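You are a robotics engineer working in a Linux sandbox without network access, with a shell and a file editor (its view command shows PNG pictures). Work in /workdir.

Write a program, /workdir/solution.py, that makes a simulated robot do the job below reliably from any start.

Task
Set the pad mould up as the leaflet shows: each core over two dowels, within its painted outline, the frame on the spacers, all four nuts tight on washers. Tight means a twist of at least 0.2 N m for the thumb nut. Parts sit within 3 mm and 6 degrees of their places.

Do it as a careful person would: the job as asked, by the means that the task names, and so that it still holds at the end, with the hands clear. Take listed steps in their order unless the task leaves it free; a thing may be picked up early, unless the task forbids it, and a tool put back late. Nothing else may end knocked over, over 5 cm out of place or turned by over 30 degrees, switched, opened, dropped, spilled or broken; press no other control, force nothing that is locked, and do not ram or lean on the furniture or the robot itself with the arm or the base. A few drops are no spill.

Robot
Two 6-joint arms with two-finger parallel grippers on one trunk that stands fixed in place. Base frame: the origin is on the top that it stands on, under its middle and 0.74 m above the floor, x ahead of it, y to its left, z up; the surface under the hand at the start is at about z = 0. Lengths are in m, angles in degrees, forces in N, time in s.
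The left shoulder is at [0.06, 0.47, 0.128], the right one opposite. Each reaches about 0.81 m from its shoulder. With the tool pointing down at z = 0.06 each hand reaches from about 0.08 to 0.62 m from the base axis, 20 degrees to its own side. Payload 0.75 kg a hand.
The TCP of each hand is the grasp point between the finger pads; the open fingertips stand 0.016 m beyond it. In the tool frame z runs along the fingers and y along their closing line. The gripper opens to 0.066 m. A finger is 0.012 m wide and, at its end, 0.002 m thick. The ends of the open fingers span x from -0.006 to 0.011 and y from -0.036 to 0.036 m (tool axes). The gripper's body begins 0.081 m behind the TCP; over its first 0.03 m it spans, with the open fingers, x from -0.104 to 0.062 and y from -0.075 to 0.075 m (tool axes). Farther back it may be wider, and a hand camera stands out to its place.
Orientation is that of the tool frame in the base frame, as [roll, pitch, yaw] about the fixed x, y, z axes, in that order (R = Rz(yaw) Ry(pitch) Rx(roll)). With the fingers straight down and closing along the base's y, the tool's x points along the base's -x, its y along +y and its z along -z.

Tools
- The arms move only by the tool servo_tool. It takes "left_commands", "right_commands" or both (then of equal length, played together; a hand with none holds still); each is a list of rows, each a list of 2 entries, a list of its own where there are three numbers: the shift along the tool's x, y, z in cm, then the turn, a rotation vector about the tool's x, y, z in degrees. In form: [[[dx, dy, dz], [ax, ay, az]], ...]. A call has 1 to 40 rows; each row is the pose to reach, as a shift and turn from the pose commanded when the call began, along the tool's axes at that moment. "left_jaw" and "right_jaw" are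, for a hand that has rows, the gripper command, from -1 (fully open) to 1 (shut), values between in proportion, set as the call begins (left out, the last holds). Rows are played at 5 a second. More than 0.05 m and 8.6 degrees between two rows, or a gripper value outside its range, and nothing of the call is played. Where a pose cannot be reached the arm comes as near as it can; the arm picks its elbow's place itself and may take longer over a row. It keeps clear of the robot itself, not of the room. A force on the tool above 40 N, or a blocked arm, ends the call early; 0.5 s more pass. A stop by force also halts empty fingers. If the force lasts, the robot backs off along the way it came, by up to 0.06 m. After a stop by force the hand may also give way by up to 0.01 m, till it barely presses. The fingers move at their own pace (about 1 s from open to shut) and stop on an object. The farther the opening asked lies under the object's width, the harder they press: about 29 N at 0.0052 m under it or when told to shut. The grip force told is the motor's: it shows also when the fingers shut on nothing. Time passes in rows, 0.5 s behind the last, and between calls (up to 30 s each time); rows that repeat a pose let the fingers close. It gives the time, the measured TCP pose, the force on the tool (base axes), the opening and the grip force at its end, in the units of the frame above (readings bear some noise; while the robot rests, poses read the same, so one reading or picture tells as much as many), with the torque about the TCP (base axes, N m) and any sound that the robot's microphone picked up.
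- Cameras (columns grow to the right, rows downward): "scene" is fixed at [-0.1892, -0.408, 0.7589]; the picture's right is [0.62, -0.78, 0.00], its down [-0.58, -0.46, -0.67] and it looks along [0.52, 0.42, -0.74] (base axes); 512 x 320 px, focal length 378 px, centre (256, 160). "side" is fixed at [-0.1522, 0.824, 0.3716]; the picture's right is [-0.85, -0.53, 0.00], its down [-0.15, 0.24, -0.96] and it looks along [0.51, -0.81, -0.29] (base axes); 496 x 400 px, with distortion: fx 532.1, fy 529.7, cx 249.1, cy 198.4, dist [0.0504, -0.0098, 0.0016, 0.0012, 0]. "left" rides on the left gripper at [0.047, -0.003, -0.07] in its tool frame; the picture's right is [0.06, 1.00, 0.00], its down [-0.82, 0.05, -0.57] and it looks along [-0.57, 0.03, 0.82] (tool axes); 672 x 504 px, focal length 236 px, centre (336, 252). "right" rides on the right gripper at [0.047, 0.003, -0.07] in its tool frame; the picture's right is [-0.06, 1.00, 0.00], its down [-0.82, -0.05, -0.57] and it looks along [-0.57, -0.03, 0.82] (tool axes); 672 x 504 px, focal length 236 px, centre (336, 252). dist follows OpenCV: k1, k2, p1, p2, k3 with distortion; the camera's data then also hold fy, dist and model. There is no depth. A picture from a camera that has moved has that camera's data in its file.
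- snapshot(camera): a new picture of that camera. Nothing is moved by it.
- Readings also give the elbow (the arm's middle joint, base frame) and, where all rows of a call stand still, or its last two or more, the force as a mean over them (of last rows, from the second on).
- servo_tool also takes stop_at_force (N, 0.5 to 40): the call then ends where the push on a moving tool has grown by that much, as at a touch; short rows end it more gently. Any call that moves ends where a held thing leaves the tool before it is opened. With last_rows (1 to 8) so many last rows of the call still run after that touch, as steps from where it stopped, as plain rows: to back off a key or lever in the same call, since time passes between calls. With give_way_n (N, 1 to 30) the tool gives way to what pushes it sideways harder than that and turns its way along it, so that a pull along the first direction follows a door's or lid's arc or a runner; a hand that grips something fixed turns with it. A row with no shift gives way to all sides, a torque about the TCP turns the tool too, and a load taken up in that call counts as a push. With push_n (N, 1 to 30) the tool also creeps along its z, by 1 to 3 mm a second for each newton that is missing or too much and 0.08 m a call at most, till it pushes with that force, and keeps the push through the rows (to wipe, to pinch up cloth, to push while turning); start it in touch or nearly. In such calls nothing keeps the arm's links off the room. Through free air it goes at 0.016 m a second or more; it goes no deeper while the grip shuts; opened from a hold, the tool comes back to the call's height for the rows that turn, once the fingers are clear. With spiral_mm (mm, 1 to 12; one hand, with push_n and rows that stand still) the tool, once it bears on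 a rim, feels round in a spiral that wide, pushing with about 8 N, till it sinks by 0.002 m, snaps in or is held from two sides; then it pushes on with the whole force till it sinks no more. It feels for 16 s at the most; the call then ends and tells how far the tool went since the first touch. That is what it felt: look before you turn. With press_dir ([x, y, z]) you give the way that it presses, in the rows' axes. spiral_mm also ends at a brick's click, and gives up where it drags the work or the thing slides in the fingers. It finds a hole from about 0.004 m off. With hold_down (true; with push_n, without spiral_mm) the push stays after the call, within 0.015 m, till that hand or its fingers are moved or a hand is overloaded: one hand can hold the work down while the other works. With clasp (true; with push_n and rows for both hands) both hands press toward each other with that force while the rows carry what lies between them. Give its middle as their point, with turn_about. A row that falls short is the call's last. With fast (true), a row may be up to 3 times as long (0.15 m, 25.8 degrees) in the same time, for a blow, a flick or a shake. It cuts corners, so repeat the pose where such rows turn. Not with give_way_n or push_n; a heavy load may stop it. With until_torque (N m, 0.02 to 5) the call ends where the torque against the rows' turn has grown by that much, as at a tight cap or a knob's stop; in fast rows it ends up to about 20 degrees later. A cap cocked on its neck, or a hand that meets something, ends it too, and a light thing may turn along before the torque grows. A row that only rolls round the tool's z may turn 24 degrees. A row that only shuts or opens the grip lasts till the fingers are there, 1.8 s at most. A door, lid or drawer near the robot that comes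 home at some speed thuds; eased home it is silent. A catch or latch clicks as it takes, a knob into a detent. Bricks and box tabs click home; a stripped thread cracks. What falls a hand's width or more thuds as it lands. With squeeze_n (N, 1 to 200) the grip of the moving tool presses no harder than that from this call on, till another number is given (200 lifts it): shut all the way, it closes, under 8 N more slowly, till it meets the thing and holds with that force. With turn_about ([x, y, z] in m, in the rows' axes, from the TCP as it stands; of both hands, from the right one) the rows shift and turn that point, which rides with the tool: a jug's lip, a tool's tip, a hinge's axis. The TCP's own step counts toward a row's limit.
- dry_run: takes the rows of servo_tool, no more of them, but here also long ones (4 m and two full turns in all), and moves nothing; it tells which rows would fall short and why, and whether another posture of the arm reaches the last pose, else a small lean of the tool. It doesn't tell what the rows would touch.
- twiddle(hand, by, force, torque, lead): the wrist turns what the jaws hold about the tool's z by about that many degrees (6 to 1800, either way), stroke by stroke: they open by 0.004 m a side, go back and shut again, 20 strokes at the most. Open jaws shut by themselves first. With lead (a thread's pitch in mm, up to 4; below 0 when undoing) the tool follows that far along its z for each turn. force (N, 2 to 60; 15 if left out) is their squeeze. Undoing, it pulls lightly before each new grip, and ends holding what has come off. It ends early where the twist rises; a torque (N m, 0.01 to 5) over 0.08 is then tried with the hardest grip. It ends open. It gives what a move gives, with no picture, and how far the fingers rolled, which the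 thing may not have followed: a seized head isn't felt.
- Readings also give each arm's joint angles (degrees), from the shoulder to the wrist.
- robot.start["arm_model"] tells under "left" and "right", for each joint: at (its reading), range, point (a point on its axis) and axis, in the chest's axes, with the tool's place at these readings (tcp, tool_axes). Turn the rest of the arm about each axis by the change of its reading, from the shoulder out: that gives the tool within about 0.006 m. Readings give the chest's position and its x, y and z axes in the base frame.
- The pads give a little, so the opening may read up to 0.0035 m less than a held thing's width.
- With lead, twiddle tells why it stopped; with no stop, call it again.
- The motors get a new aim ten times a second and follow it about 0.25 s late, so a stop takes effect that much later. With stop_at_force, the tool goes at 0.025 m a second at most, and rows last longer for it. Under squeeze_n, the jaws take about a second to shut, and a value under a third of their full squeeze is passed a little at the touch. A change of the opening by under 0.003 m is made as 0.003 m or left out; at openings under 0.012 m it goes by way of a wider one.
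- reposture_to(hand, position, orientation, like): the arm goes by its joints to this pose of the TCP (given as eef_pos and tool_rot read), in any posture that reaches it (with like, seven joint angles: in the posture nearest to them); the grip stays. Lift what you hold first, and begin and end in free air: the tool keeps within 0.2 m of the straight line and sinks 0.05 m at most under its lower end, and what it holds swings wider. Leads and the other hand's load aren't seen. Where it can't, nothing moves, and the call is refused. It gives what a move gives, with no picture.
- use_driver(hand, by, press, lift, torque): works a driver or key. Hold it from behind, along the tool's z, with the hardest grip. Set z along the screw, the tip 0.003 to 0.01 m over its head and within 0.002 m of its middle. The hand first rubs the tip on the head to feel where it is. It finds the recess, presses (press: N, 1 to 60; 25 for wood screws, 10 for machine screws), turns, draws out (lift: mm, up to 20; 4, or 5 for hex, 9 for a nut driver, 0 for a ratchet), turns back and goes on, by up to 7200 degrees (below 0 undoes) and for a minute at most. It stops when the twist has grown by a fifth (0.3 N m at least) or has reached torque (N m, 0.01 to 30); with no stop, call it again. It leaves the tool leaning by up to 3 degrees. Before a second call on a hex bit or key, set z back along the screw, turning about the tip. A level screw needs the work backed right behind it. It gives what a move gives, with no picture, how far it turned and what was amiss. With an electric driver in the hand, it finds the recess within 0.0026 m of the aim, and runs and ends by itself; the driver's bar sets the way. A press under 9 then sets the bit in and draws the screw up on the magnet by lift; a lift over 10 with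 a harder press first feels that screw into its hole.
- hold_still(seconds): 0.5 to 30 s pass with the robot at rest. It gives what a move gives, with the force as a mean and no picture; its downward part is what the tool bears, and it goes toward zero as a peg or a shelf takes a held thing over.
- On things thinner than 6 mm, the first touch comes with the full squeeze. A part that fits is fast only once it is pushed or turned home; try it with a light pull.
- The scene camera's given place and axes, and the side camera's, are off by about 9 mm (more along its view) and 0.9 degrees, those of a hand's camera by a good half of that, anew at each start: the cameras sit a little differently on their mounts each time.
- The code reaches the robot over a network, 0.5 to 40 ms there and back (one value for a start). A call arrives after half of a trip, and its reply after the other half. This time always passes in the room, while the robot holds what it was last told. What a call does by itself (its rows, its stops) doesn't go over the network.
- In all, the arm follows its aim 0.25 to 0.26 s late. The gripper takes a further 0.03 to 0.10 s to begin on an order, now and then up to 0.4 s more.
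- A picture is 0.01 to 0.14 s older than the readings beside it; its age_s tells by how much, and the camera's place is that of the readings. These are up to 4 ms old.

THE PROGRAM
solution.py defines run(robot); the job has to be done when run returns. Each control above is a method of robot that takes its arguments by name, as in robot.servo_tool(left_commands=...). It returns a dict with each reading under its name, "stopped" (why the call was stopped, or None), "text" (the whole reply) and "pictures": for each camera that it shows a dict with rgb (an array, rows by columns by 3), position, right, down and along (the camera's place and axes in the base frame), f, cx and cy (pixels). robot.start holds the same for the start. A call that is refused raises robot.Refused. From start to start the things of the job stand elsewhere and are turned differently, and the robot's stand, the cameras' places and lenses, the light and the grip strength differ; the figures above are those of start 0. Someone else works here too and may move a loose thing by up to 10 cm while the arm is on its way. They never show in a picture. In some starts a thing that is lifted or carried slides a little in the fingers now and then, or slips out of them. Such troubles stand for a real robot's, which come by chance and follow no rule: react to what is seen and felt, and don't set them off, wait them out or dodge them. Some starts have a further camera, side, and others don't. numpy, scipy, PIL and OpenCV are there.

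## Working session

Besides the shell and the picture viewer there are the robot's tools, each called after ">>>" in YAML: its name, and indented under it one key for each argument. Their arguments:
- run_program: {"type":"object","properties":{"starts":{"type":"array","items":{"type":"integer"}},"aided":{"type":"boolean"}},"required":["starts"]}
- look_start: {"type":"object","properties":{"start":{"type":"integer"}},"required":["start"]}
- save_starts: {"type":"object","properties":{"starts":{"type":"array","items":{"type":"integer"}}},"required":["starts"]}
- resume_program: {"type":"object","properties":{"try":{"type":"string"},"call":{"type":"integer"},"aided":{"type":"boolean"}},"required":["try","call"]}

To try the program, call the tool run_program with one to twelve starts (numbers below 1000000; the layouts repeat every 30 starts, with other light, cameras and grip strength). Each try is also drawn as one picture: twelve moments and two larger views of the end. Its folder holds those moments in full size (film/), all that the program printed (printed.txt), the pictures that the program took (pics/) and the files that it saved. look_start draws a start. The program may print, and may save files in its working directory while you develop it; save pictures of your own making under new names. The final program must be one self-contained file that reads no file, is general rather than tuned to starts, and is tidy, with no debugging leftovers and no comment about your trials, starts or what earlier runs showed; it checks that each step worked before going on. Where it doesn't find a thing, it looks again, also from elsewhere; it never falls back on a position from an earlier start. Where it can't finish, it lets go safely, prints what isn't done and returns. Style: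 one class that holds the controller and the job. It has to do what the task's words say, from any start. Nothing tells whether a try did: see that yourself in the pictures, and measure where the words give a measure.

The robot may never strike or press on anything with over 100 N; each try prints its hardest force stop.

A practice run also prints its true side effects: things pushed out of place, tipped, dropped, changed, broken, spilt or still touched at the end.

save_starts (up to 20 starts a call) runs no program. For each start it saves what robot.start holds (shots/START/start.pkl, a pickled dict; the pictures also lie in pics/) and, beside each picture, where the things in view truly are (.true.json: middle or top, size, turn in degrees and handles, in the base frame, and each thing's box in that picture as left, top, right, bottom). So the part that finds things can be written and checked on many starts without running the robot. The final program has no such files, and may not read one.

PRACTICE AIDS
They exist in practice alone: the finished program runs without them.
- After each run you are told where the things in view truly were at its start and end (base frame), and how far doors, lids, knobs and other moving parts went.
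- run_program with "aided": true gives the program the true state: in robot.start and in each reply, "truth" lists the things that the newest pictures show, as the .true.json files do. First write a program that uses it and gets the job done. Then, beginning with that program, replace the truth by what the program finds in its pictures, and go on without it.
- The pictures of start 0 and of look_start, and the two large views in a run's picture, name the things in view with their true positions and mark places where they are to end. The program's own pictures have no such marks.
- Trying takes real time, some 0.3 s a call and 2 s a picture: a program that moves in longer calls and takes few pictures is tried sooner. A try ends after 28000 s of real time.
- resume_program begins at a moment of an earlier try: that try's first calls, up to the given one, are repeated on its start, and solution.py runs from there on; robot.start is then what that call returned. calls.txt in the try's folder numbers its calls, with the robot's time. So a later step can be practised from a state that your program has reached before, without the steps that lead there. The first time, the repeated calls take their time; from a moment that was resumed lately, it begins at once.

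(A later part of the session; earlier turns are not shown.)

>>> run_program:
  starts: [0]
  aided: true

```text
start 0: the program ran to its end; ended at 4 s after 7 calls; force stops 0; side effects: none; picture: runs/003_start0/film.png
truly, at the start (base frame, m): mould base middle [0.347, 0.07, 0.029], turned -15.0 degrees; left pad core middle [0.27, 0.271, 0.026], turned -7.0 degrees; right pad core middle [0.263, 0.403, 0.026], turned -132.0 degrees; clamp frame middle [0.403, 0.362, 0.032], turned -88.0 degrees; dowel pin middle [0.489, -0.063, 0.014], turned 48.0 degrees; spacer sleeve middle [0.39, -0.062, 0.01], turned 51.0 degrees; thick washer middle [0.323, -0.099, 0.018], turned 90.0 degrees; dowel pin middle [0.467, -0.25, 0.022], turned 172.0 degrees; spacer sleeve middle [0.372, -0.17, 0.014], turned -11.0 degrees; thick washer middle [0.323, -0.153, 0.018], turned 90.0 degrees; dowel pin middle [0.328, -0.312, 0.005], turned 0.0 degrees; spacer sleeve middle [0.508, -0.209, 0.008], turned 104.0 degrees; thick washer middle [0.323, -0.207, 0.018], turned 90.0 degrees; dowel pin middle [0.497, -0.136, 0.014], turned 52.0 degrees; spacer sleeve middle [0.415, -0.243, 0.014], turned 110.0 degrees; thick washer middle [0.323, -0.261, 0.018], turned 90.0 degrees
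truly, at the end (base frame, m): mould base middle [0.347, 0.07, 0.029], turned -15.0 degrees; left pad core middle [0.27, 0.271, 0.026], turned -7.0 degrees; right pad core middle [0.263, 0.403, 0.026], turned -132.0 degrees; clamp frame middle [0.403, 0.362, 0.032], turned -88.0 degrees; dowel pin middle [0.489, -0.063, 0.014], turned 48.0 degrees; spacer sleeve middle [0.39, -0.062, 0.01], turned 51.0 degrees; thick washer middle [0.323, -0.099, 0.018], turned 90.0 degrees; dowel pin middle [0.467, -0.25, 0.022], turned 172.0 degrees; spacer sleeve middle [0.372, -0.17, 0.014], turned -11.0 degrees; thick washer middle [0.323, -0.153, 0.018], turned 90.0 degrees; dowel pin middle [0.328, -0.312, 0.005], turned 0.0 degrees; spacer sleeve middle [0.508, -0.209, 0.008], turned 104.0 degrees; thick washer middle [0.323, -0.207, 0.018], turned 90.0 degrees; dowel pin middle [0.497, -0.136, 0.014], turned 52.0 degrees; spacer sleeve middle [0.415, -0.243, 0.014], turned 110.0 degrees; thick washer middle [0.323, -0.261, 0.018], turned 90.0 degrees
ould fall short: row 1 (row 1: the arm is stretched; short by 0.374 m and 0.0 degrees; no clear posture reaches the last pose from here) ['stopped', 'text', 'left hand would fall short', 'truth', 'pictures']
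[{'name': 'mould base', 'centre': [0.347, 0.07, 0.029], 'size': [0.24, 0.14, 0.057], 'yaw': -15.0, 'tilt': 0, 'foot_top_z': [0.0, 0.057]}, {'name': 'left pad core', 'centre': [0.27, 0.271, 0.026], 'size': [0.051, 0.1, 0.036], 'yaw': -7.0, 'tilt': 0, 'foot_top_z': [0.008, 0.044]}, {'name': 'right pad core', 'centre': [0.263, 0.403, 0.026], 'size': [0.051, 0.1, 0.036], 'yaw': -132.0, 'tilt': 0, 'foot_top_z': [0.008, 0.044]}, {'name': 'clamp frame', 'centre': [0.403, 0.362, 0.032], 'size': [0.24, 0.14, 0.047], 'yaw': -88.0, 'tilt': 0, 'foot_top_z': [0.008, 0.055]}, {'name': 'dowel pin', 'centre': [0.489, -0.063, 0.014], 'size': [0.01, 0.01, 0.027], 'yaw': 48.0, 'tilt': 0, 'foot_top_z': [0.0, 0.027]}, {'name': 'spacer sleeve', 'centre': [0.39, -0.062, 0.01], 'size': [0.017, 0.017, 0.012], 'yaw': 51.0, 'tilt': 34, 'foot_top_z': [-0.002, 0.021]}, {'name': 'thick washer', 'centre': [0.323, -0.099, 0.018], 'size': [0.023, 0.023, 0.006], 'yaw': 90.0, 'tilt': 0, 'foot_top_z': [0.015, 0.021]}, {'name': 'dowel pin', 'centre': [0.467, -0.25, 0.022], 'size': [0.01, 0.01, 0.027], 'yaw': 172.0, 'tilt': 0, 'foot_top_z': [0.008, 0.035]}, {'name': 'spacer sleeve', 'centre': [0.372, -0.17, 0.014], 'size': [0.017, 0.017, 0.012], 'yaw': -11.0, 'tilt': 0, 'foot_top_z': [0.008, 0.02]}, {'name': 'thick washer', 'centre': [0.323, -0.153, 0.018], 'size': [0.023, 0.023, 0.006], 'yaw': 90.0, 'tilt': 0, 'foot_top_z': [0.015, 0.021]}, {'name': 'dowel pin', 'centre': [0.328, -0.312, 0.005], 'size': [0.01, 0.01, 0.027], 'yaw': 0.0, 'tilt': 90, 'foot_top_z': [-0.002, 0.011]}, {'name': 'spacer sleeve', 'centre': [0.508, -0.209, 0.008], 'size': [0.017, 0.017, 0.012], 'yaw': 104.0, 'tilt': 90, 'foot_top_z': [-0.003, 0.019]}, {'name': 'thick washer', 'centre': [0.323, -0.207, 0.018], 'size': [0.023, 0.023, 0.006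], 'yaw': 90.0, 'tilt': 0, 'foot_top_z': [0.015, 0.021]}, {'name': 'dowel pin', 'centre': [0.497, -0.136, 0.014], 'size': [0.01, 0.01, 0.027], 'yaw': 52.0, 'tilt': 0, 'foot_top_z': [0.0, 0.027]}, {'name': 'spacer sleeve', 'centre': [0.415, -0.243, 0.014], 'size': [0.017, 0.017, 0.012], 'yaw': 110.0, 'tilt': 0, 'foot_top_z': [0.008, 0.02]}, {'name': 'thick washer', 'centre': [0.323, -0.261, 0.018], 'size': [0.023, 0.023, 0.006], 'yaw': 90.0, 'tilt': 0, 'foot_top_z': [0.015, 0.021]}]
```

```bash
cd /workdir; ls -R runs/003_start0; cat runs/003_start0/calls.txt | cut -c1-300; cut -c1-1500 runs/003_start0/printed.txt | head -120
```

```text
runs/003_start0:
calls.txt
film
film.png
pics
printed.txt
solution.py

runs/003_start0/film:
00_0s.png
01_0s.png
02_0s.png
03_0s.png
04_0s.png
05_0s.png
06_4s.png
07_4s.png
08_4s.png
09_4s.png
10_4s.png
11_4s.png

runs/003_start0/pics:
000_left.json
000_left.png
000_right.json
000_right.png
000_scene.json
000_scene.png
000_side.json
000_side.png
002_right.json
002_right.png
004_left.json
004_left.png
1 1.3 s servo_tool
2 1.3 s snapshot
3 2.7 s servo_tool
4 2.7 s snapshot
5 4.2 s hold_still
6 4.2 s dry_run
7 4.2 s dry_run
/workdir/runs/003_start0 ['.link', 'solution.py', 'printed.txt', 'pics'] 3.13.15 (main, Aug  5 2026, 12:25:43) [GCC 15.3.0] 2
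['Refused', 'start']
['shots', 'solution.py', 'v', 'pics', 'start0', 'lst.py', 'runs']
0.40860414505004883 time_s: 1.3
left_eef_pos: [0.2787, 0.0756, 0.2694]
left_tool_rot: [178.8, -0.6, 179.7]
left_wrist_force: [0.1, 0.9, 0.5]
left_ft_torque: [-0.07, 0.03, -0.03]
left_width: 0.066
left_finger_force: 0.1
left_joint angles: [61.0, 22.1, 0.0, 51.3, 0.0, 108.0, 60.6]
left_elbow: [0.142, 0.323, 0.383]
right_eef_pos: [0.3834, -0.3075, 0.1688]
right_tool_rot: [-179.7, -0.3, -179.8]
right_wrist_force: [-0.7, 0.4, 2.7]
right_ft_torque: [-0.08, 0.07, 0.0]
right_width: 0.0
right_finger_force: 21.9
right_joint angles: [26.8, 1.8, 0.0, 99.3, -0.1, 79.4, 26.6]
right_elbow: [0.1211, -0.4391, 0.4257]
right joints allow a turn about the tool's z of: [140.0, -200.0]
chest position: [-0.0001, 0.0, 0.128]
chest axes: [[1.0, 0.0, 0.0], [0.0, 1.0, 0.0], [0.0, 0.0, 1.0]] ['stopped', 'text', 'time_s', 'left_eef_pos', 'left_tool_rot', 'left_wrist_force', 'left_ft_torque', 'left_width', 'left_finger_force', 'left_joint angles', 'left_elbow', 'right_eef_pos', 'right_tool_rot', 'right_wrist_force', 'right_ft_torque', 'right_width', 'right_finger_force', 'right_joint angles', 'right_elbow', "right joints allow a turn about the tool's z of", 'chest position', 'chest axes', 'truth', 'pictures'] []
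0.3967733383178711 taken ['stopped', 'text', 'taken', 'truth', 'pictures'] ['right']
0.41440463066101074 time_s: 2.7
left_eef_pos: [0.2786, 0.0744, 0.2249]
left_tool_rot: [178.4, -1.0, 179.6]
left_wrist_force: [7.1, -15.0, 4.8]
left_ft_torque: [0.19, 0.03, 0.06]
left_width: 0.0
left_finger_force: 19.9
left_joint angles: [61.0, 20.4, 0.0, 62.6, 0.1, 98.8, 60.6]
left_elbow: [0.1381, 0.3291, 0.3879]
right_eef_pos: [0.3832, -0.3074, 0.1679]
right_tool_rot: [-179.7, -0.3, -179.8]
right_wrist_force: [0.3, 0.3, 3.9]
right_ft_torque: [-0.11, 0.07, 0.01]
right_width: 0.0
right_finger_force: 22.0
right_joint angles: [26.8, 1.8, 0.0, 99.4, -0.1, 79.3, 26.6]
right_elbow: [0.122, -0.4388, 0.4261]
left joints allow a turn about the tool's z of: [230.0, -110.0]
chest position: [-0.0001, 0.0, 0.128]
chest axes: [[1.0, 0.0, 0.0], [0.0, 1.0, 0.0], [0.0, 0.0, 1.0]] ['stopped', 'text', 'time_s', 'left_eef_pos', 'left_tool_rot', 'left_wrist_force', 'left_ft_torque', 'left_width', 'left_finger_force', 'left_joint angles', 'left_elbow', 'right_eef_pos', 'right_tool_rot', 'right_wrist_force', 'right_ft_torque', 'right_width', 'right_finger_force', 'right_joint angles', 'right_elbow', "left joints allow a turn about the tool's z of", 'chest position', 'chest axes', 'truth', 'pictures'] []
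0.42067885398864746 time_s: 4.2
left_eef_pos: [0.2785, 0.0745, 0.2246]
left_tool_rot: [178.5, -1.0, 179.6]
left_wrist_force: [6.9, -13.9, 4.8]
left_mean force: [7.57, -14.14, 5.7]
left_ft_torque: [0.19, -0.01, 0.03]
left_width: 0.0
left_finger_force: 20.1
left_joint angles: [61.0, 20.4, 0.0, 62.7, 0.1, 98.7, 60.6]
left_elbow: [0.138, 0.33, 0.3879]
right_eef_pos: [0.3831, -0.3075, 0.1677]
right_tool_rot: [-179.6, -0.4, -179.8]
right_wrist_force: [0.1, 0.9, 2.8]
right_mean force: [0.17, 0.46, 3.28]
right_ft_torque: [-0.14, 0.03, -0.08]
right_width: 0.0
right_finger_force: 21.8
right_joint angles: [26.8, 1.8, 0.0, 99.4, -0.1, 79.3, 26.6]
right_elbow: [0.122, -0.4388, 0.4261]
chest position: [-0.0001, 0.0, 0.128]
chest axes: [[1.0, 0.0, 0.0], [0.0, 1.0, 0.0], [0.0, 0.0, 1.0]] ['stopped', 'text', 'time_s', 'left_eef_pos', 'left_tool_rot', 'left_wrist_force', 'left_mean force', 'left_ft_torque', 'left_width', 'left_finger_force', 'left_joint angles', 'left_elbow', 'right_eef_pos', 'right_tool_rot', 'right_wrist_force', 'right_mean force', 'right_ft_torque', 'right_width', 'right_finger_force', 'right_joint angles', 'right_elbow', 'chest position', 'chest axes', 'truth', 'pictures'] []
0.04622769355773926 every row is in reach ['stopped', 'text', 'every row is in reach', 'truth', 'pictures']
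0.09389400482177734 left hand would fall short: row 1 (row 1: the arm is stretched; short by 0.374 m and 0.0 degrees; no clear posture reaches the last pose from here) ['stopped', 'text', 'left hand would fall short', 'truth', 'pictures']
[{'name': 'mould base', 'centre': [0.347, 0.07, 0.029], 'size': [0.24, 0.14, 0.057], 'yaw': -15.0, 'tilt': 0, 'foot_top_z': [0.0, 0.057]}, {'name': 'left pad core', 'centre': [0.27, 0.271, 0.026], 'size': [0.051, 0.1, 0.036], 'yaw': -7.0, 'tilt': 0, 'foot_top_z': [0.008, 0.044]}, {'name': 'right pad core', 'centre': [0.263, 0.403, 0.026], 'size': [0.051, 0.1, 0.036], 'yaw': -132.0, 'tilt': 0, 'foot_top_z': [0.008, 0.044]}, {'name': 'clamp frame', 'centre': [0.403, 0.362, 0.032], 'size': [0.24, 0.14, 0.047], 'yaw': -88.0, 'tilt': 0, 'foot_top_z': [0.008, 0.055]}, {'name': 'dowel pin', 'centre': [0.489, -0.063, 0.014], 'size': [0.01, 0.01, 0.027], 'yaw': 48.0, 'tilt': 0, 'foot_top_z': [0.0, 0.027]}, {'name': 'spacer sleeve', 'centre': [0.39, -0.062, 0.01], 'size': [0.017, 0.017, 0.012], 'yaw': 51.0, 'tilt': 34, 'foot_top_z': [-0.002, 0.021]}, {'name': 'thick washer', 'centre': [0.323, -0.099, 0.018], 'size': [0.023, 0.023, 0.006], 'yaw': 90.0, 'tilt': 0, 'foot_top_z': [0.015, 0.021]}, {'name': 'dowel pin', 'centre': [0.467, -0.25, 0.022], 'size': [0.01, 0.01, 0.027], 'yaw': 172.0, 'tilt': 0, 'foot_top_z': [0.008, 0.035]}, {'name': 'spacer sleeve', 'centre': [0.372, -0.17, 0.014], 'size': [0.017, 0.017, 0.012], 'yaw': -11.0, 'tilt': 0, 'foot_top_z': [0.008, 0.02]}, {'name': 'thick washer', 'centre': [0.323, -0.153, 0.018], 'size': [0.023, 0.023, 0.006], 'yaw': 90.0, 'tilt': 0, 'foot_top_z': [0.015, 0.021]}, {'name': 'dowel pin', 'centre': [0.328, -0.312, 0.005], 'size': [0.01, 0
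```

View /workdir/runs/003_start0/film.png

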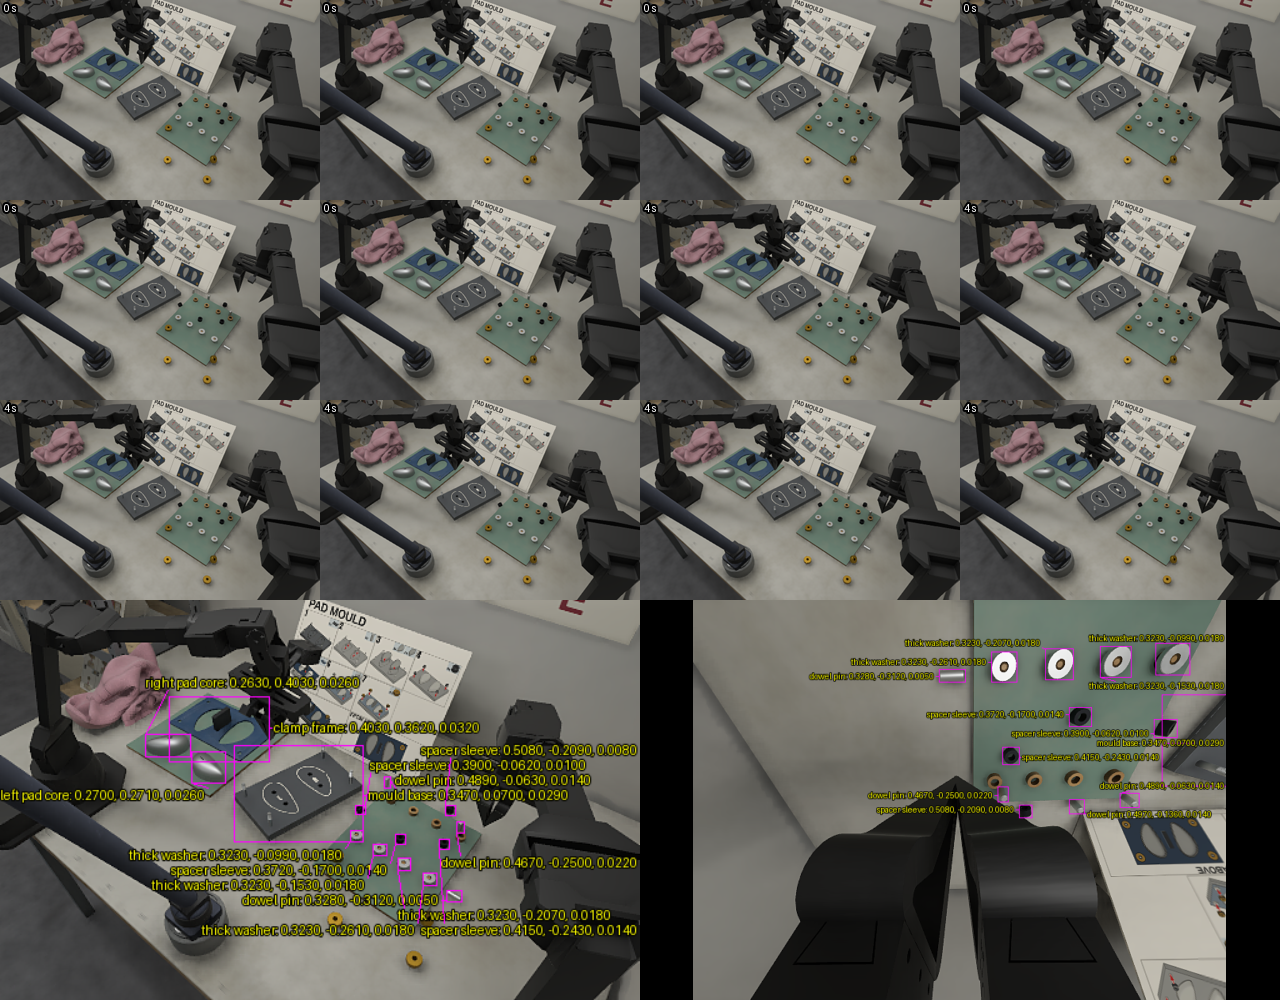

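```bash
cd /workdir; python3 -c "
from PIL import Image
import numpy as np
a=[np.array(Image.open(f).convert('RGB')) for f in ['runs/003_start0/pics/004_left.png','runs/003_start0/pics/002_right.png']]
b=[(255*(x/255.)**0.6).astype('uint8') for x in a]
Image.fromarray(np.hstack(b)).save('v/t.png')
import pickle
for k in range(1):
    ims=[]
    for s in range(1,7):
        d=pickle.load(open(f'shots/{s}/start.pkl','rb'))
        ims.append(np.hstack([d['pictures'][c]['rgb'][::2,::2] for c in ('left','right')]))
    Image.fromarray(np.vstack([np.hstack(ims[i:i+2]) for i in (0,2,4)])).save('v/t2.png')
"; ls runs/003_start0/film; python3 -c "
from PIL import Image; print(Image.open('/workdir/runs/003_start0/film/00_0s.png').size)"; cat runs/003_start0/pics/004_left.json
```

```text
00_0s.png
01_0s.png
02_0s.png
03_0s.png
04_0s.png
05_0s.png
06_4s.png
07_4s.png
08_4s.png
09_4s.png
10_4s.png
11_4s.png
(640, 400)
{"position": [0.2314, 0.0697, 0.2954], "right": [-0.0526, 0.9982, 0.0275], "down": [0.8266, 0.028, 0.5621], "along": [0.5604, 0.0523, -0.8266], "f": 236.2, "cx": 336.0, "cy": 252.0, "age_s": 0.03}
```

View /workdir/v/t.png

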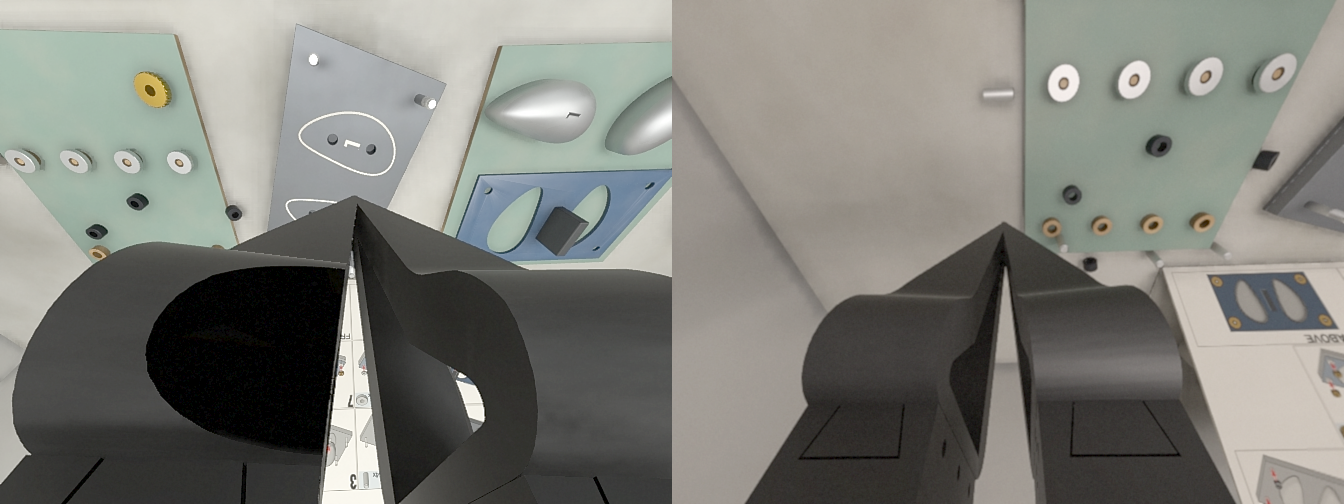

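View /workdir/v/t2.png

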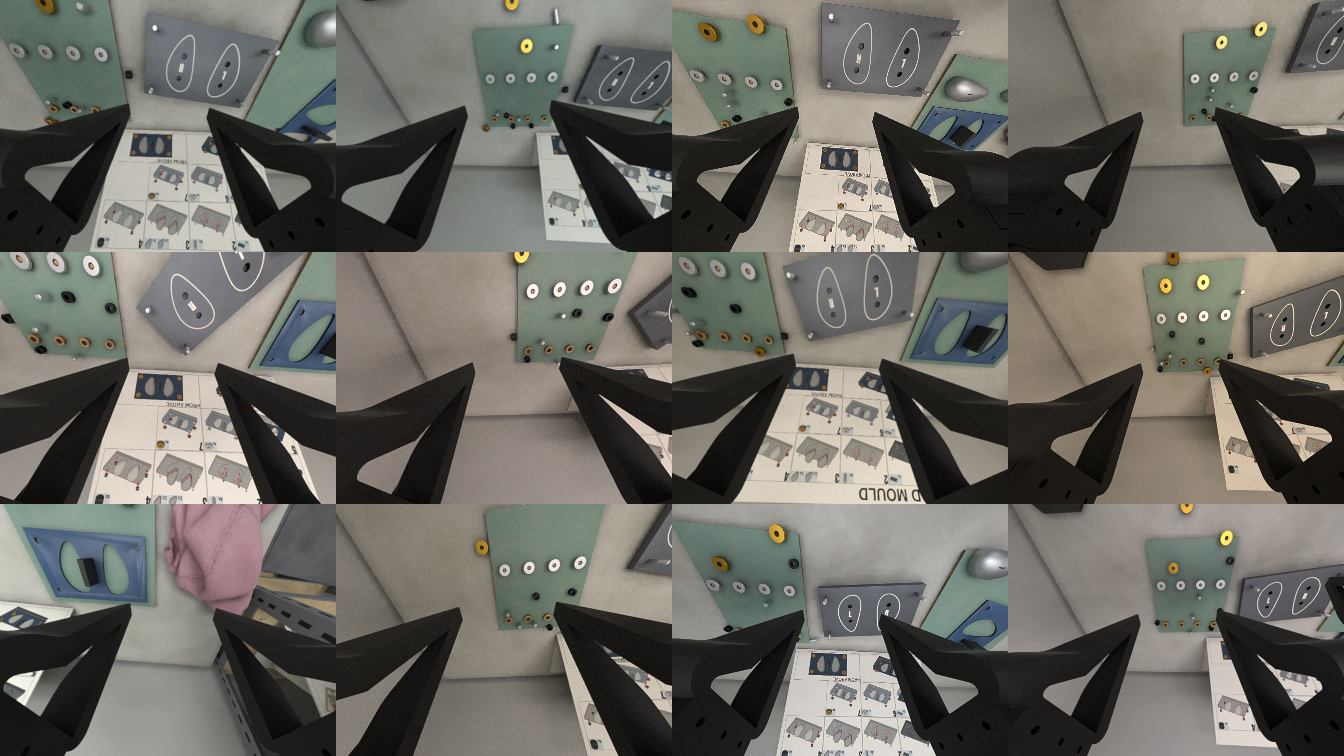

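```bash
mkdir -p /workdir/dev; cd /workdir; cat > dev/kin.py <<'E'
import numpy as np, pickle, time
from scipy.spatial.transform import Rotation as Rot
def rv(v): return Rot.from_rotvec(v).as_matrix()
def logR(R): return Rot.from_matrix(R).as_rotvec()
def pose(p,R):
    T=np.eye(4); T[:3,:3]=R; T[:3,3]=p; return T
def inv(T): return pose(-T[:3,:3].T@T[:3,3],T[:3,:3].T)
def Rz(d): return rv([0,0,np.radians(d)])
def Ry(d): return rv([0,np.radians(d),0])
def Rx(d): return rv([np.radians(d),0,0])
DOWN=np.diag([-1.,1,-1])
def read_pose(r,h): return pose(r[h+'_eef_pos'],Rot.from_euler('xyz',r[h+'_tool_rot'],degrees=True).as_matrix())
IDX=[0,1,3,4,5,6]
class Arm:
    def __init__(s,start,h):
        m=start['arm_model'][h]; c=np.array(start['chest position'])
        s.at=np.radians(m['at'])[IDX]; s.rng=np.radians(m['range'])[IDX]
        s.pt=np.array(m['point'])[IDX]+c; s.ax=np.array(m['axis'])[IDX]; s.ax/=np.linalg.norm(s.ax,axis=1)[:,None]
        u,_,v=np.linalg.svd(np.array(m['tool_axes']).T)
        s.T0=pose(np.array(m['tcp'])+c,u@v)
    def fk(s,q,jac=False):
        T=np.eye(4); P=[];A=[]
        for i in range(6):
            P.append(T[:3,:3]@s.pt[i]+T[:3,3]); A.append(T[:3,:3]@s.ax[i])
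            R=rv(s.ax[i]*(q[i]-s.at[i])); T=T@pose(s.pt[i]-R@s.pt[i],R)
        T=T@s.T0
        if not jac: return T
        P=np.array(P);A=np.array(A)
        return T,np.vstack([np.cross(A,T[:3,3]-P).T,A.T])
    def ik(s,T,q):
        q=np.array(q,float)
        for i in range(50):
            C,J=s.fk(q,True); e=np.r_[T[:3,3]-C[:3,3],logR(T[:3,:3]@C[:3,:3].T)]
            if np.abs(e).max()<1e-7: break
            d=np.linalg.solve(J.T@J+1e-6*np.eye(6),J.T@e); q+=d*min(1,0.3/np.abs(d).max())
        return q
class Rob:
    def __init__(s,robot):
        s.r=robot; s.last=robot.start; s.cmd={h:read_pose(robot.start,h) for h in ('left','right')}
        s.arm={h:Arm(robot.start,h) for h in s.cmd}; s.log=[]
    def q(s,h): return np.radians(s.last[h+'_joint angles'])[IDX]
    def T(s,h): return read_pose(s.last,h)
    def rows(s,h,Ts,jaw=None,**kw):
        C=s.cmd[h]; rows=[]
        for T in Ts:
            D=inv(C)@T; rows.append([(D[:3,3]*100).tolist(),np.degrees(logR(D[:3,:3])).tolist()])
        a={h+'_commands':rows}
        if jaw is not None: a[h+'_jaw']=jaw
        s.last=s.r.servo_tool(**a,**kw); s.cmd[h]=Ts[-1]
        if s.last['stopped']: print('STOPPED',s.last['stopped'])
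        s.log.append(dict(kind='move',h=h,cmd=Ts[-1],path=Ts,r={k:v for k,v in s.last.items() if k not in('pictures',)}))
        return s.last
    def path(s,A,B,v=0.035,w=7):
        d=B[:3,3]-A[:3,3]; r=logR(A[:3,:3].T@B[:3,:3])
        n=int(max(1,np.ceil(np.linalg.norm(d)/v),np.ceil(np.degrees(np.linalg.norm(r))/w)))
        return [pose(A[:3,3]+d*k/n,A[:3,:3]@rv(r*k/n)) for k in range(1,n+1)]
    def go(s,h,T,jaw=None,hold=1,v=0.035,**kw):
        Ts=s.path(s.cmd[h],T,v)+[T]*hold
        while Ts:
            s.rows(h,Ts[:20],jaw,**kw); Ts=Ts[20:]
        return s.last
    def snap(s,c,tag=''):
        r=s.r.snapshot(camera=c)
        s.log.append(dict(kind='pic',cam=c,tag=tag,pic=r['pictures'][c],truth=r.get('truth'),r={k:v for k,v in s.last.items() if k not in('pictures',)},cmd=dict(s.cmd)))
        return r['pictures'][c]
    def save(s): pickle.dump(dict(log=s.log,start=s.r.start),open('log.pkl','wb'))
E
cat > solution.py <<'E'
import sys; sys.path.insert(0,'/workdir/dev')
from kin import *
def run(robot):
    R=Rob(robot)
    tr={t['name']:t for t in robot.start['truth']}
    b=np.array(tr['mould base']['centre']); 
    def rep(h):
        E=R.T(h); C=R.cmd[h]
        print(h,np.round(C[:3,3],3),'err',np.round((E[:3,3]-C[:3,3])*1000,1),np.round(np.degrees(logR(E[:3,:3]@C[:3,:3].T)),1),'F',R.last[h+'_wrist_force'],R.last[h+'_ft_torque'],'fk',np.round((R.arm[h].fk(R.q(h))[:3,3]-E[:3,3])*1000,1),'dq',np.round(np.degrees(R.arm[h].ik(E,R.q(h))-R.arm[h].ik(C,R.q(h))),2))
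    h='left'
    for j in (-1,-0.5,0,0.5,1,-1):
        R.go(h,R.cmd[h],jaw=j,hold=3); R.snap(h,'jaw')
    for yaw in (0,-60,-120,-180,-90,30):
        for (dx,dy,z) in ((0,0,0.2),(0.03,0.03,0.14),(-0.05,0.0,0.10),(0.0,-0.03,0.09)):
            R.go(h,pose([b[0]+dx,b[1]+dy,z],Rz(yaw)@DOWN),hold=2); rep(h); R.snap(h,'base')
        R.go(h,pose([b[0],b[1],0.18],Rz(yaw)@DOWN))
    R.go(h,pose([0.3,0.35,0.2],Rz(0)@DOWN)); R.snap(h,'cores')
    h='right'
    for j in (-1,-0.5,0,0.5,1,-1):
        R.go(h,R.cmd[h],jaw=j,hold=3); R.snap(h,'jaw')
    for p in ([0.3,-0.2,0.2],[0.4,-0.2,0.15],[0.3,-0.05,0.2],[0.3,0.0,0.15],[0.25,0.03,0.12],[0.2,-0.1,0.1]):
        for yaw in (0,60):
            R.go(h,pose(p,Rz(yaw)@DOWN),hold=2); rep(h); R.snap(h,'base')
    R.save()
E
```

```text
(no output)
```

>>> run_program:
  starts: [0,4]
  aided: true

```text
start 0: the program ran to its end; ended at 106 s after 104 calls; force stops 0; side effects: none; picture: runs/004_start0/film.png
truly, at the start (base frame, m): mould base middle [0.347, 0.07, 0.029], turned -15.0 degrees; left pad core middle [0.27, 0.271, 0.026], turned -7.0 degrees; right pad core middle [0.263, 0.403, 0.026], turned -132.0 degrees; clamp frame middle [0.403, 0.362, 0.032], turned -88.0 degrees; dowel pin middle [0.489, -0.063, 0.014], turned 48.0 degrees; spacer sleeve middle [0.39, -0.062, 0.01], turned 51.0 degrees; thick washer middle [0.323, -0.099, 0.018], turned 90.0 degrees; dowel pin middle [0.467, -0.25, 0.022], turned 172.0 degrees; spacer sleeve middle [0.372, -0.17, 0.014], turned -11.0 degrees; thick washer middle [0.323, -0.153, 0.018], turned 90.0 degrees; dowel pin middle [0.328, -0.312, 0.005], turned 0.0 degrees; spacer sleeve middle [0.508, -0.209, 0.008], turned 104.0 degrees;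 thick washer middle [0.323, -0.207, 0.018], turned 90.0 degrees; dowel pin middle [0.497, -0.136, 0.014], turned 52.0 degrees; spacer sleeve middle [0.415, -0.243, 0.014], turned 110.0 degrees; thick washer middle [0.323, -0.261, 0.018], turned 90.0 degrees
truly, at the end (base frame, m): mould base middle [0.347, 0.07, 0.029], turned -15.0 degrees; left pad core middle [0.27, 0.271, 0.026], turned -7.0 degrees; right pad core middle [0.263, 0.403, 0.026], turned -132.0 degrees; clamp frame middle [0.403, 0.362, 0.032], turned -88.0 degrees; dowel pin middle [0.489, -0.063, 0.014], turned 48.0 degrees; thick washer middle [0.323, -0.099, 0.018], turned 90.0 degrees; spacer sleeve middle [0.372, -0.17, 0.014], turned -11.0 degrees; thick washer middle [0.323, -0.153, 0.018], turned 90.0 degrees; dowel pin middle [0.328, -0.312, 0.005], turned 0.0 degrees; thick washer middle [0.323, -0.207, 0.018], turned 90.0 degrees; dowel pin middle [0.497, -0.136, 0.014], turned 52.0 degrees; spacer sleeve middle [0.415, -0.243, 0.014], turned 110.0 degrees; thick washer middle [0.323, -0.261, 0.018], turned 90.0 degrees; thumb nut middle [0.259, -0.099, 0.015], turned 90.0 degrees; thumb nut middle [0.154, -0.175, 0.007], turned -70.0 degrees; thumb nut middle [0.177, -0.318, 0.007], turned 138.0 degrees
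[-0.   0.2 -0.1] dq [ 0.08  0.41  0.35  0.15 -0.25 -0.2 ]
left [0.377 0.1   0.14 ] err [-1.1 -2.4 -6.2] [ 0.3  0.5 -0. ] F [10.8, -12.8, 2.0] [0.17, 0.03, 0.07] fk [-0.2 -0.1 -0. ] dq [ 0.2   0.81 -0.13  0.21 -0.13  0.17]
left [0.297 0.07  0.1  ] err [ 0.2 -1.2 -5.2] [ 0.4  0.3 -0.2] F [8.5, -12.3, 0.4] [0.1, 0.12, -0.1] fk [ 0.4 -0.2  0.3] dq [ 0.01  0.83 -0.31  0.1  -0.02 -0.21]
left [0.347 0.04  0.09 ] err [-2.2  1.2  1.1] [-0.1  0.   0.1] F [-8.6, 13.3, -1.8] [-0.16, -0.07, 0.08] fk [ 0.4 -0.1  0.1] dq [ 0.09 -0.63  0.88  0.11 -0.35  0.17]
right [ 0.3 -0.2  0.2] err [ 0.6 -0.7  2.3] [ 0.1 -0.3  0. ] F [1.7, 1.2, 3.5] [-0.01, 0.14, 0.09] fk [-0.4 -0.2  0.1] dq [-0.06 -0.24 -0.15 -0.16  0.12 -0.04]
right [ 0.3 -0.2  0.2] err [ 0.5 -1.7  0.4] [-0.3 -0.3 -0.5] F [-2.8, -3.5, -0.9] [0.12, -0.03, -0.11] fk [-0.3  0.3  0.3] dq [-0.01 -0.17  0.13 -0.41  0.06  0.53]
right [ 0.4  -0.2   0.15] err [-3.1 -0.1  0.5] [-0.4 -0.1  0.6] F [-7.9, -5.6, -1.6] [-0.04, 0.1, 0.1] fk [ 0.  -0.3  0.4] dq [ 0.42 -0.38  0.47 -0.38  0.09 -0.12]
right [ 0.4  -0.2   0.15] err [-1.4  1.  -0.1] [-0.2 -0.1 -0.1] F [-3.1, -1.4, 0.7] [-0.09, 0.06, -0.1] fk [0.  0.1 0.1] dq [ 0.32 -0.07  0.13 -0.23 -0.03  0.46]
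right [ 0.3  -0.05  0.2 ] err [ 0.  -1.8 -1.5] [-0.4 -0.3  0.3] F [-6.3, -11.9, -4.6] [0.1, -0.01, 0.08] fk [0.2 0.1 0.2] dq [ 0.08 -0.26  0.7  -0.46 -0.25 -0.26]
right [ 0.3  -0.05  0.2 ] err [ 0.6 -1.  -1. ] [-0.6 -0.2 -0.3] F [-4.1, -8.2, -2.7] [0.06, -0.16, -0.14] fk [0.4 0.2 0.5] dq [ 0.08  0.19 -0.11 -0.5   0.33  0.33]
right [0.3  0.   0.15] err [ 3.2 -1.7 -2.6] [-1.  -0.3  0.1] F [-7.1, -15.2, -4.5] [0.11, -0.06, 0.07] fk [ 0.1 -0.2 -0.2] dq [-0.12  0.73 -0.79 -0.73  0.81 -0.27]
right [0.3  0.   0.15] err [ 3.1 -0.4 -3.1] [-0.7 -0.5 -0.6] F [-0.7, -2.0, -0.1] [0.08, -0.08, -0.1] fk [-0.2 -0.  -0.2] dq [-0.03  0.74 -0.71 -0.78  0.42  0.52]
right [0.25 0.03 0.12] err [2.9 0.3 0.9] [-0.2 -0.6  0.2] F [0.6, -0.9, 3.7] [-0.1, 0.14, 0.12] fk [ 0.3 -0.2  0.2] dq [-0.04  0.35 -0.79 -0.63  0.42 -0.24]
right [0.25 0.03 0.12] err [ 2.3 -1.6 -4.1] [-1.  -0.3 -0.2] F [-2.3, -7.4, -0.2] [-0.07, -0.08, -0.12] fk [-0.7  0.4 -0.1] dq [-0.04  0.65 -0.37 -0.68  0.54  0.16]
right [ 0.2 -0.1  0.1] err [ 3.  -0.7 -6.2] [-1.3 -0.4  0.3] F [4.9, 9.8, 0.0] [-0.16, -0.02, 0.14] fk [-0.7  0.1 -0. ] dq [-0.02  1.16 -0.37 -0.9   0.28  0.02]
right [ 0.2 -0.1  0.1] err [ 2.8 -0.6 -5.7] [-0.8 -0.6 -0.5] F [3.6, 9.8, -1.6] [-0.16, -0.05, -0.08] fk [-0.5  0.2  0.3] dq [ 0.    0.81  0.03 -0.88 -0.29  0.83]

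start 4: the program ran to its end; ended at 107 s after 104 calls; force stops 0; side effects: none; picture: runs/004_start4/film.png
truly, at the start (base frame, m): mould base middle [0.297, 0.099, 0.029], turned -74.0 degrees; left pad core middle [0.219, 0.327, 0.026], turned -180.0 degrees; right pad core middle [0.24, 0.468, 0.026], turned 179.0 degrees; clamp frame middle [0.357, 0.395, 0.032], turned -90.0 degrees; dowel pin middle [0.394, -0.273, 0.022], turned 93.0 degrees; spacer sleeve middle [0.391, -0.061, 0.008], turned 1.0 degrees; thick washer middle [0.273, -0.099, 0.018], turned 90.0 degrees; dowel pin middle [0.229, -0.074, 0.022], turned 46.0 degrees; spacer sleeve middle [0.337, -0.153, 0.014], turned 90.0 degrees; thick washer middle [0.273, -0.153, 0.018], turned 90.0 degrees; dowel pin middle [0.371, -0.246, 0.022], turned -49.0 degrees; spacer sleeve middle [0.314, -0.236, 0.014], turned -30.0 degrees; thick washer middle [0.273, -0.207, 0.018], turned 90.0 degrees; dowel pin middle [0.352, -0.297, 0.014], turned 58.0 degrees; spacer sleeve middle [0.424, -0.285, 0.014], turned -143.0 degrees; thick washer middle [0.273, -0.261, 0.018], turned 90.0 degrees
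truly, at the end (base frame, m): mould base middle [0.297, 0.099, 0.029], turned -74.0 degrees; left pad core middle [0.219, 0.327, 0.026], turned -180.0 degrees; right pad core middle [0.24, 0.468, 0.026], turned 179.0 degrees; clamp frame middle [0.357, 0.395, 0.032], turned -90.0 degrees; dowel pin middle [0.394, -0.273, 0.022], turned 93.0 degrees; spacer sleeve middle [0.391, -0.061, 0.008], turned 1.0 degrees; thick washer middle [0.273, -0.099, 0.018], turned 90.0 degrees; dowel pin middle [0.229, -0.074, 0.022], turned 46.0 degrees; spacer sleeve middle [0.337, -0.153, 0.014], turned 90.0 degrees; thick washer middle [0.273, -0.153, 0.018], turned 90.0 degrees; dowel pin middle [0.371, -0.246, 0.022], turned -49.0 degrees; spacer sleeve middle [0.314, -0.236, 0.014], turned -30.0 degrees; thick washer middle [0.273, -0.207, 0.018], turned 90.0 degrees; dowel pin middle [0.352, -0.297, 0.014], turned 58.0 degrees; spacer sleeve middle [0.424, -0.285, 0.014], turned -143.0 degrees; thick washer middle [0.273, -0.261, 0.018], turned 90.0 degrees
k [-0.5 -0.4 -0.1] dq [ 0.12  0.41  0.9   0.04 -0.2  -0.28]
left [0.327 0.129 0.14 ] err [-1.2 -0.9 -1.6] [0.  0.1 0.1] F [6.4, -10.2, 0.6] [0.09, 0.07, 0.15] fk [-0.6 -0.  -0.1] dq [ 0.16  0.13  0.12  0.09 -0.14  0.24]
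left [0.247 0.099 0.1  ] err [ 0.6 -3.2  0.8] [-0.1 -0.2 -0. ] F [4.8, -7.3, 1.0] [0.05, 0.07, -0.11] fk [ 0.   0.1 -0.1] dq [ 0.18  0.38 -0.73 -0.12  0.15  0.22]
left [0.297 0.069 0.09 ] err [-1.2 -0.8  0.3] [ 0.1 -0.1  0.1] F [-7.7, 11.4, -1.9] [-0.07, -0.05, 0.12] fk [ 0.1  0.2 -0.5] dq [ 0.22 -0.   -0.06 -0.1   0.06  0.35]
right [ 0.3 -0.2  0.2] err [0.2 4.8 5.5] [ 0.3 -0.1  0.2] F [0.6, 2.3, 3.8] [-0.13, 0.05, -0.1] fk [-0.2  0.  -0.3] dq [ 0.41  0.43 -1.57  0.12  0.85  0.2 ]
right [ 0.3 -0.2  0.2] err [0.  2.5 0.2] [ 0.1  0.1 -0.2] F [0.4, 2.6, 0.2] [-0.01, -0.12, -0.13] fk [-0.3  0.2 -0.3] dq [ 0.21  0.36 -0.48  0.1   0.13  0.4 ]
right [ 0.4  -0.2   0.15] err [-4.7  0.6  0.5] [-0.2  0.3  0.6] F [-7.9, -5.7, -1.9] [-0.02, 0.11, 0.13] fk [0.1 0.2 0.3] dq [ 0.44 -0.41  0.51  0.03  0.26 -0.17]
right [ 0.4  -0.2   0.15] err [-2.4  1.1 -0.7] [0.1 0.1 0. ] F [-4.1, -2.4, 0.0] [-0.03, 0.12, -0.15] fk [-0.2  0.3 -0.2] dq [ 0.27 -0.18  0.4   0.09 -0.18  0.25]
right [ 0.3  -0.05  0.2 ] err [ 0.8 -3.6  0. ] [-0.5  0.  -0.1] F [-7.1, -12.6, -4.1] [0.05, -0.07, 0.12] fk [-0.7  0.1 -0.4] dq [-0.19 -0.31  0.5  -0.25  0.24 -0.12]
right [ 0.3  -0.05  0.2 ] err [ 1.7 -2.  -0.6] [-0.5 -0.1 -0.8] F [-7.2, -12.5, -4.1] [0.08, -0.06, -0.07] fk [-0.3  0.1 -0.6] dq [-0.17  0.12 -0.07 -0.29  0.36  0.6 ]
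right [0.3  0.   0.15] err [ 2.4 -3.5  0.6] [-0.4 -0.2  0.2] F [-7.0, -15.4, -3.2] [-0.12, 0.03, 0.09] fk [-0.5  0.3 -0.6] dq [-0.27 -0.32  0.45 -0.36  0.13 -0.49]
right [0.3  0.   0.15] err [ 2.9 -1.8 -0.7] [-0.7 -0.  -0.8] F [-8.8, -15.9, -4.5] [0.08, -0.04, -0.09] fk [ 0.1 -0.1  0.1] dq [-0.23  0.57 -0.86 -0.36  0.92  0.54]
right [0.25 0.03 0.12] err [ 4.3  0.1 -0.1] [-0.1 -0.4  0.1] F [3.1, 5.8, 4.2] [-0.14, 0.0, 0.14] fk [-0.4 -0.   0.2] dq [-0.27  0.42 -0.74 -0.41  0.26 -0.37]
right [0.25 0.03 0.12] err [ 3.5 -1.  -1.1] [-0.6 -0.4 -0.7] F [-1.7, -4.7, -0.2] [0.1, 0.08, -0.08] fk [-0.3 -0.1  0.2] dq [-0.19  0.5  -0.68 -0.54  0.58  0.52]
right [ 0.2 -0.1  0.1] err [ 2.4  1.5 -5.4] [-0.8 -0.   0.2] F [4.5, 11.1, -0.5] [-0.09, 0.05, 0.1] fk [-0.3  0.4 -0.2] dq [-0.1   1.22 -0.64 -0.31  0.16 -0.19]
right [ 0.2 -0.1  0.1] err [ 1.9  0.1 -5. ] [-0.5 -0.1 -0.5] F [3.6, 10.6, -0.1] [-0.12, 0.03, -0.13] fk [-0.2 -0.1 -0. ] dq [-0.09  0.76 -0.06 -0.35 -0.24  0.54]
```

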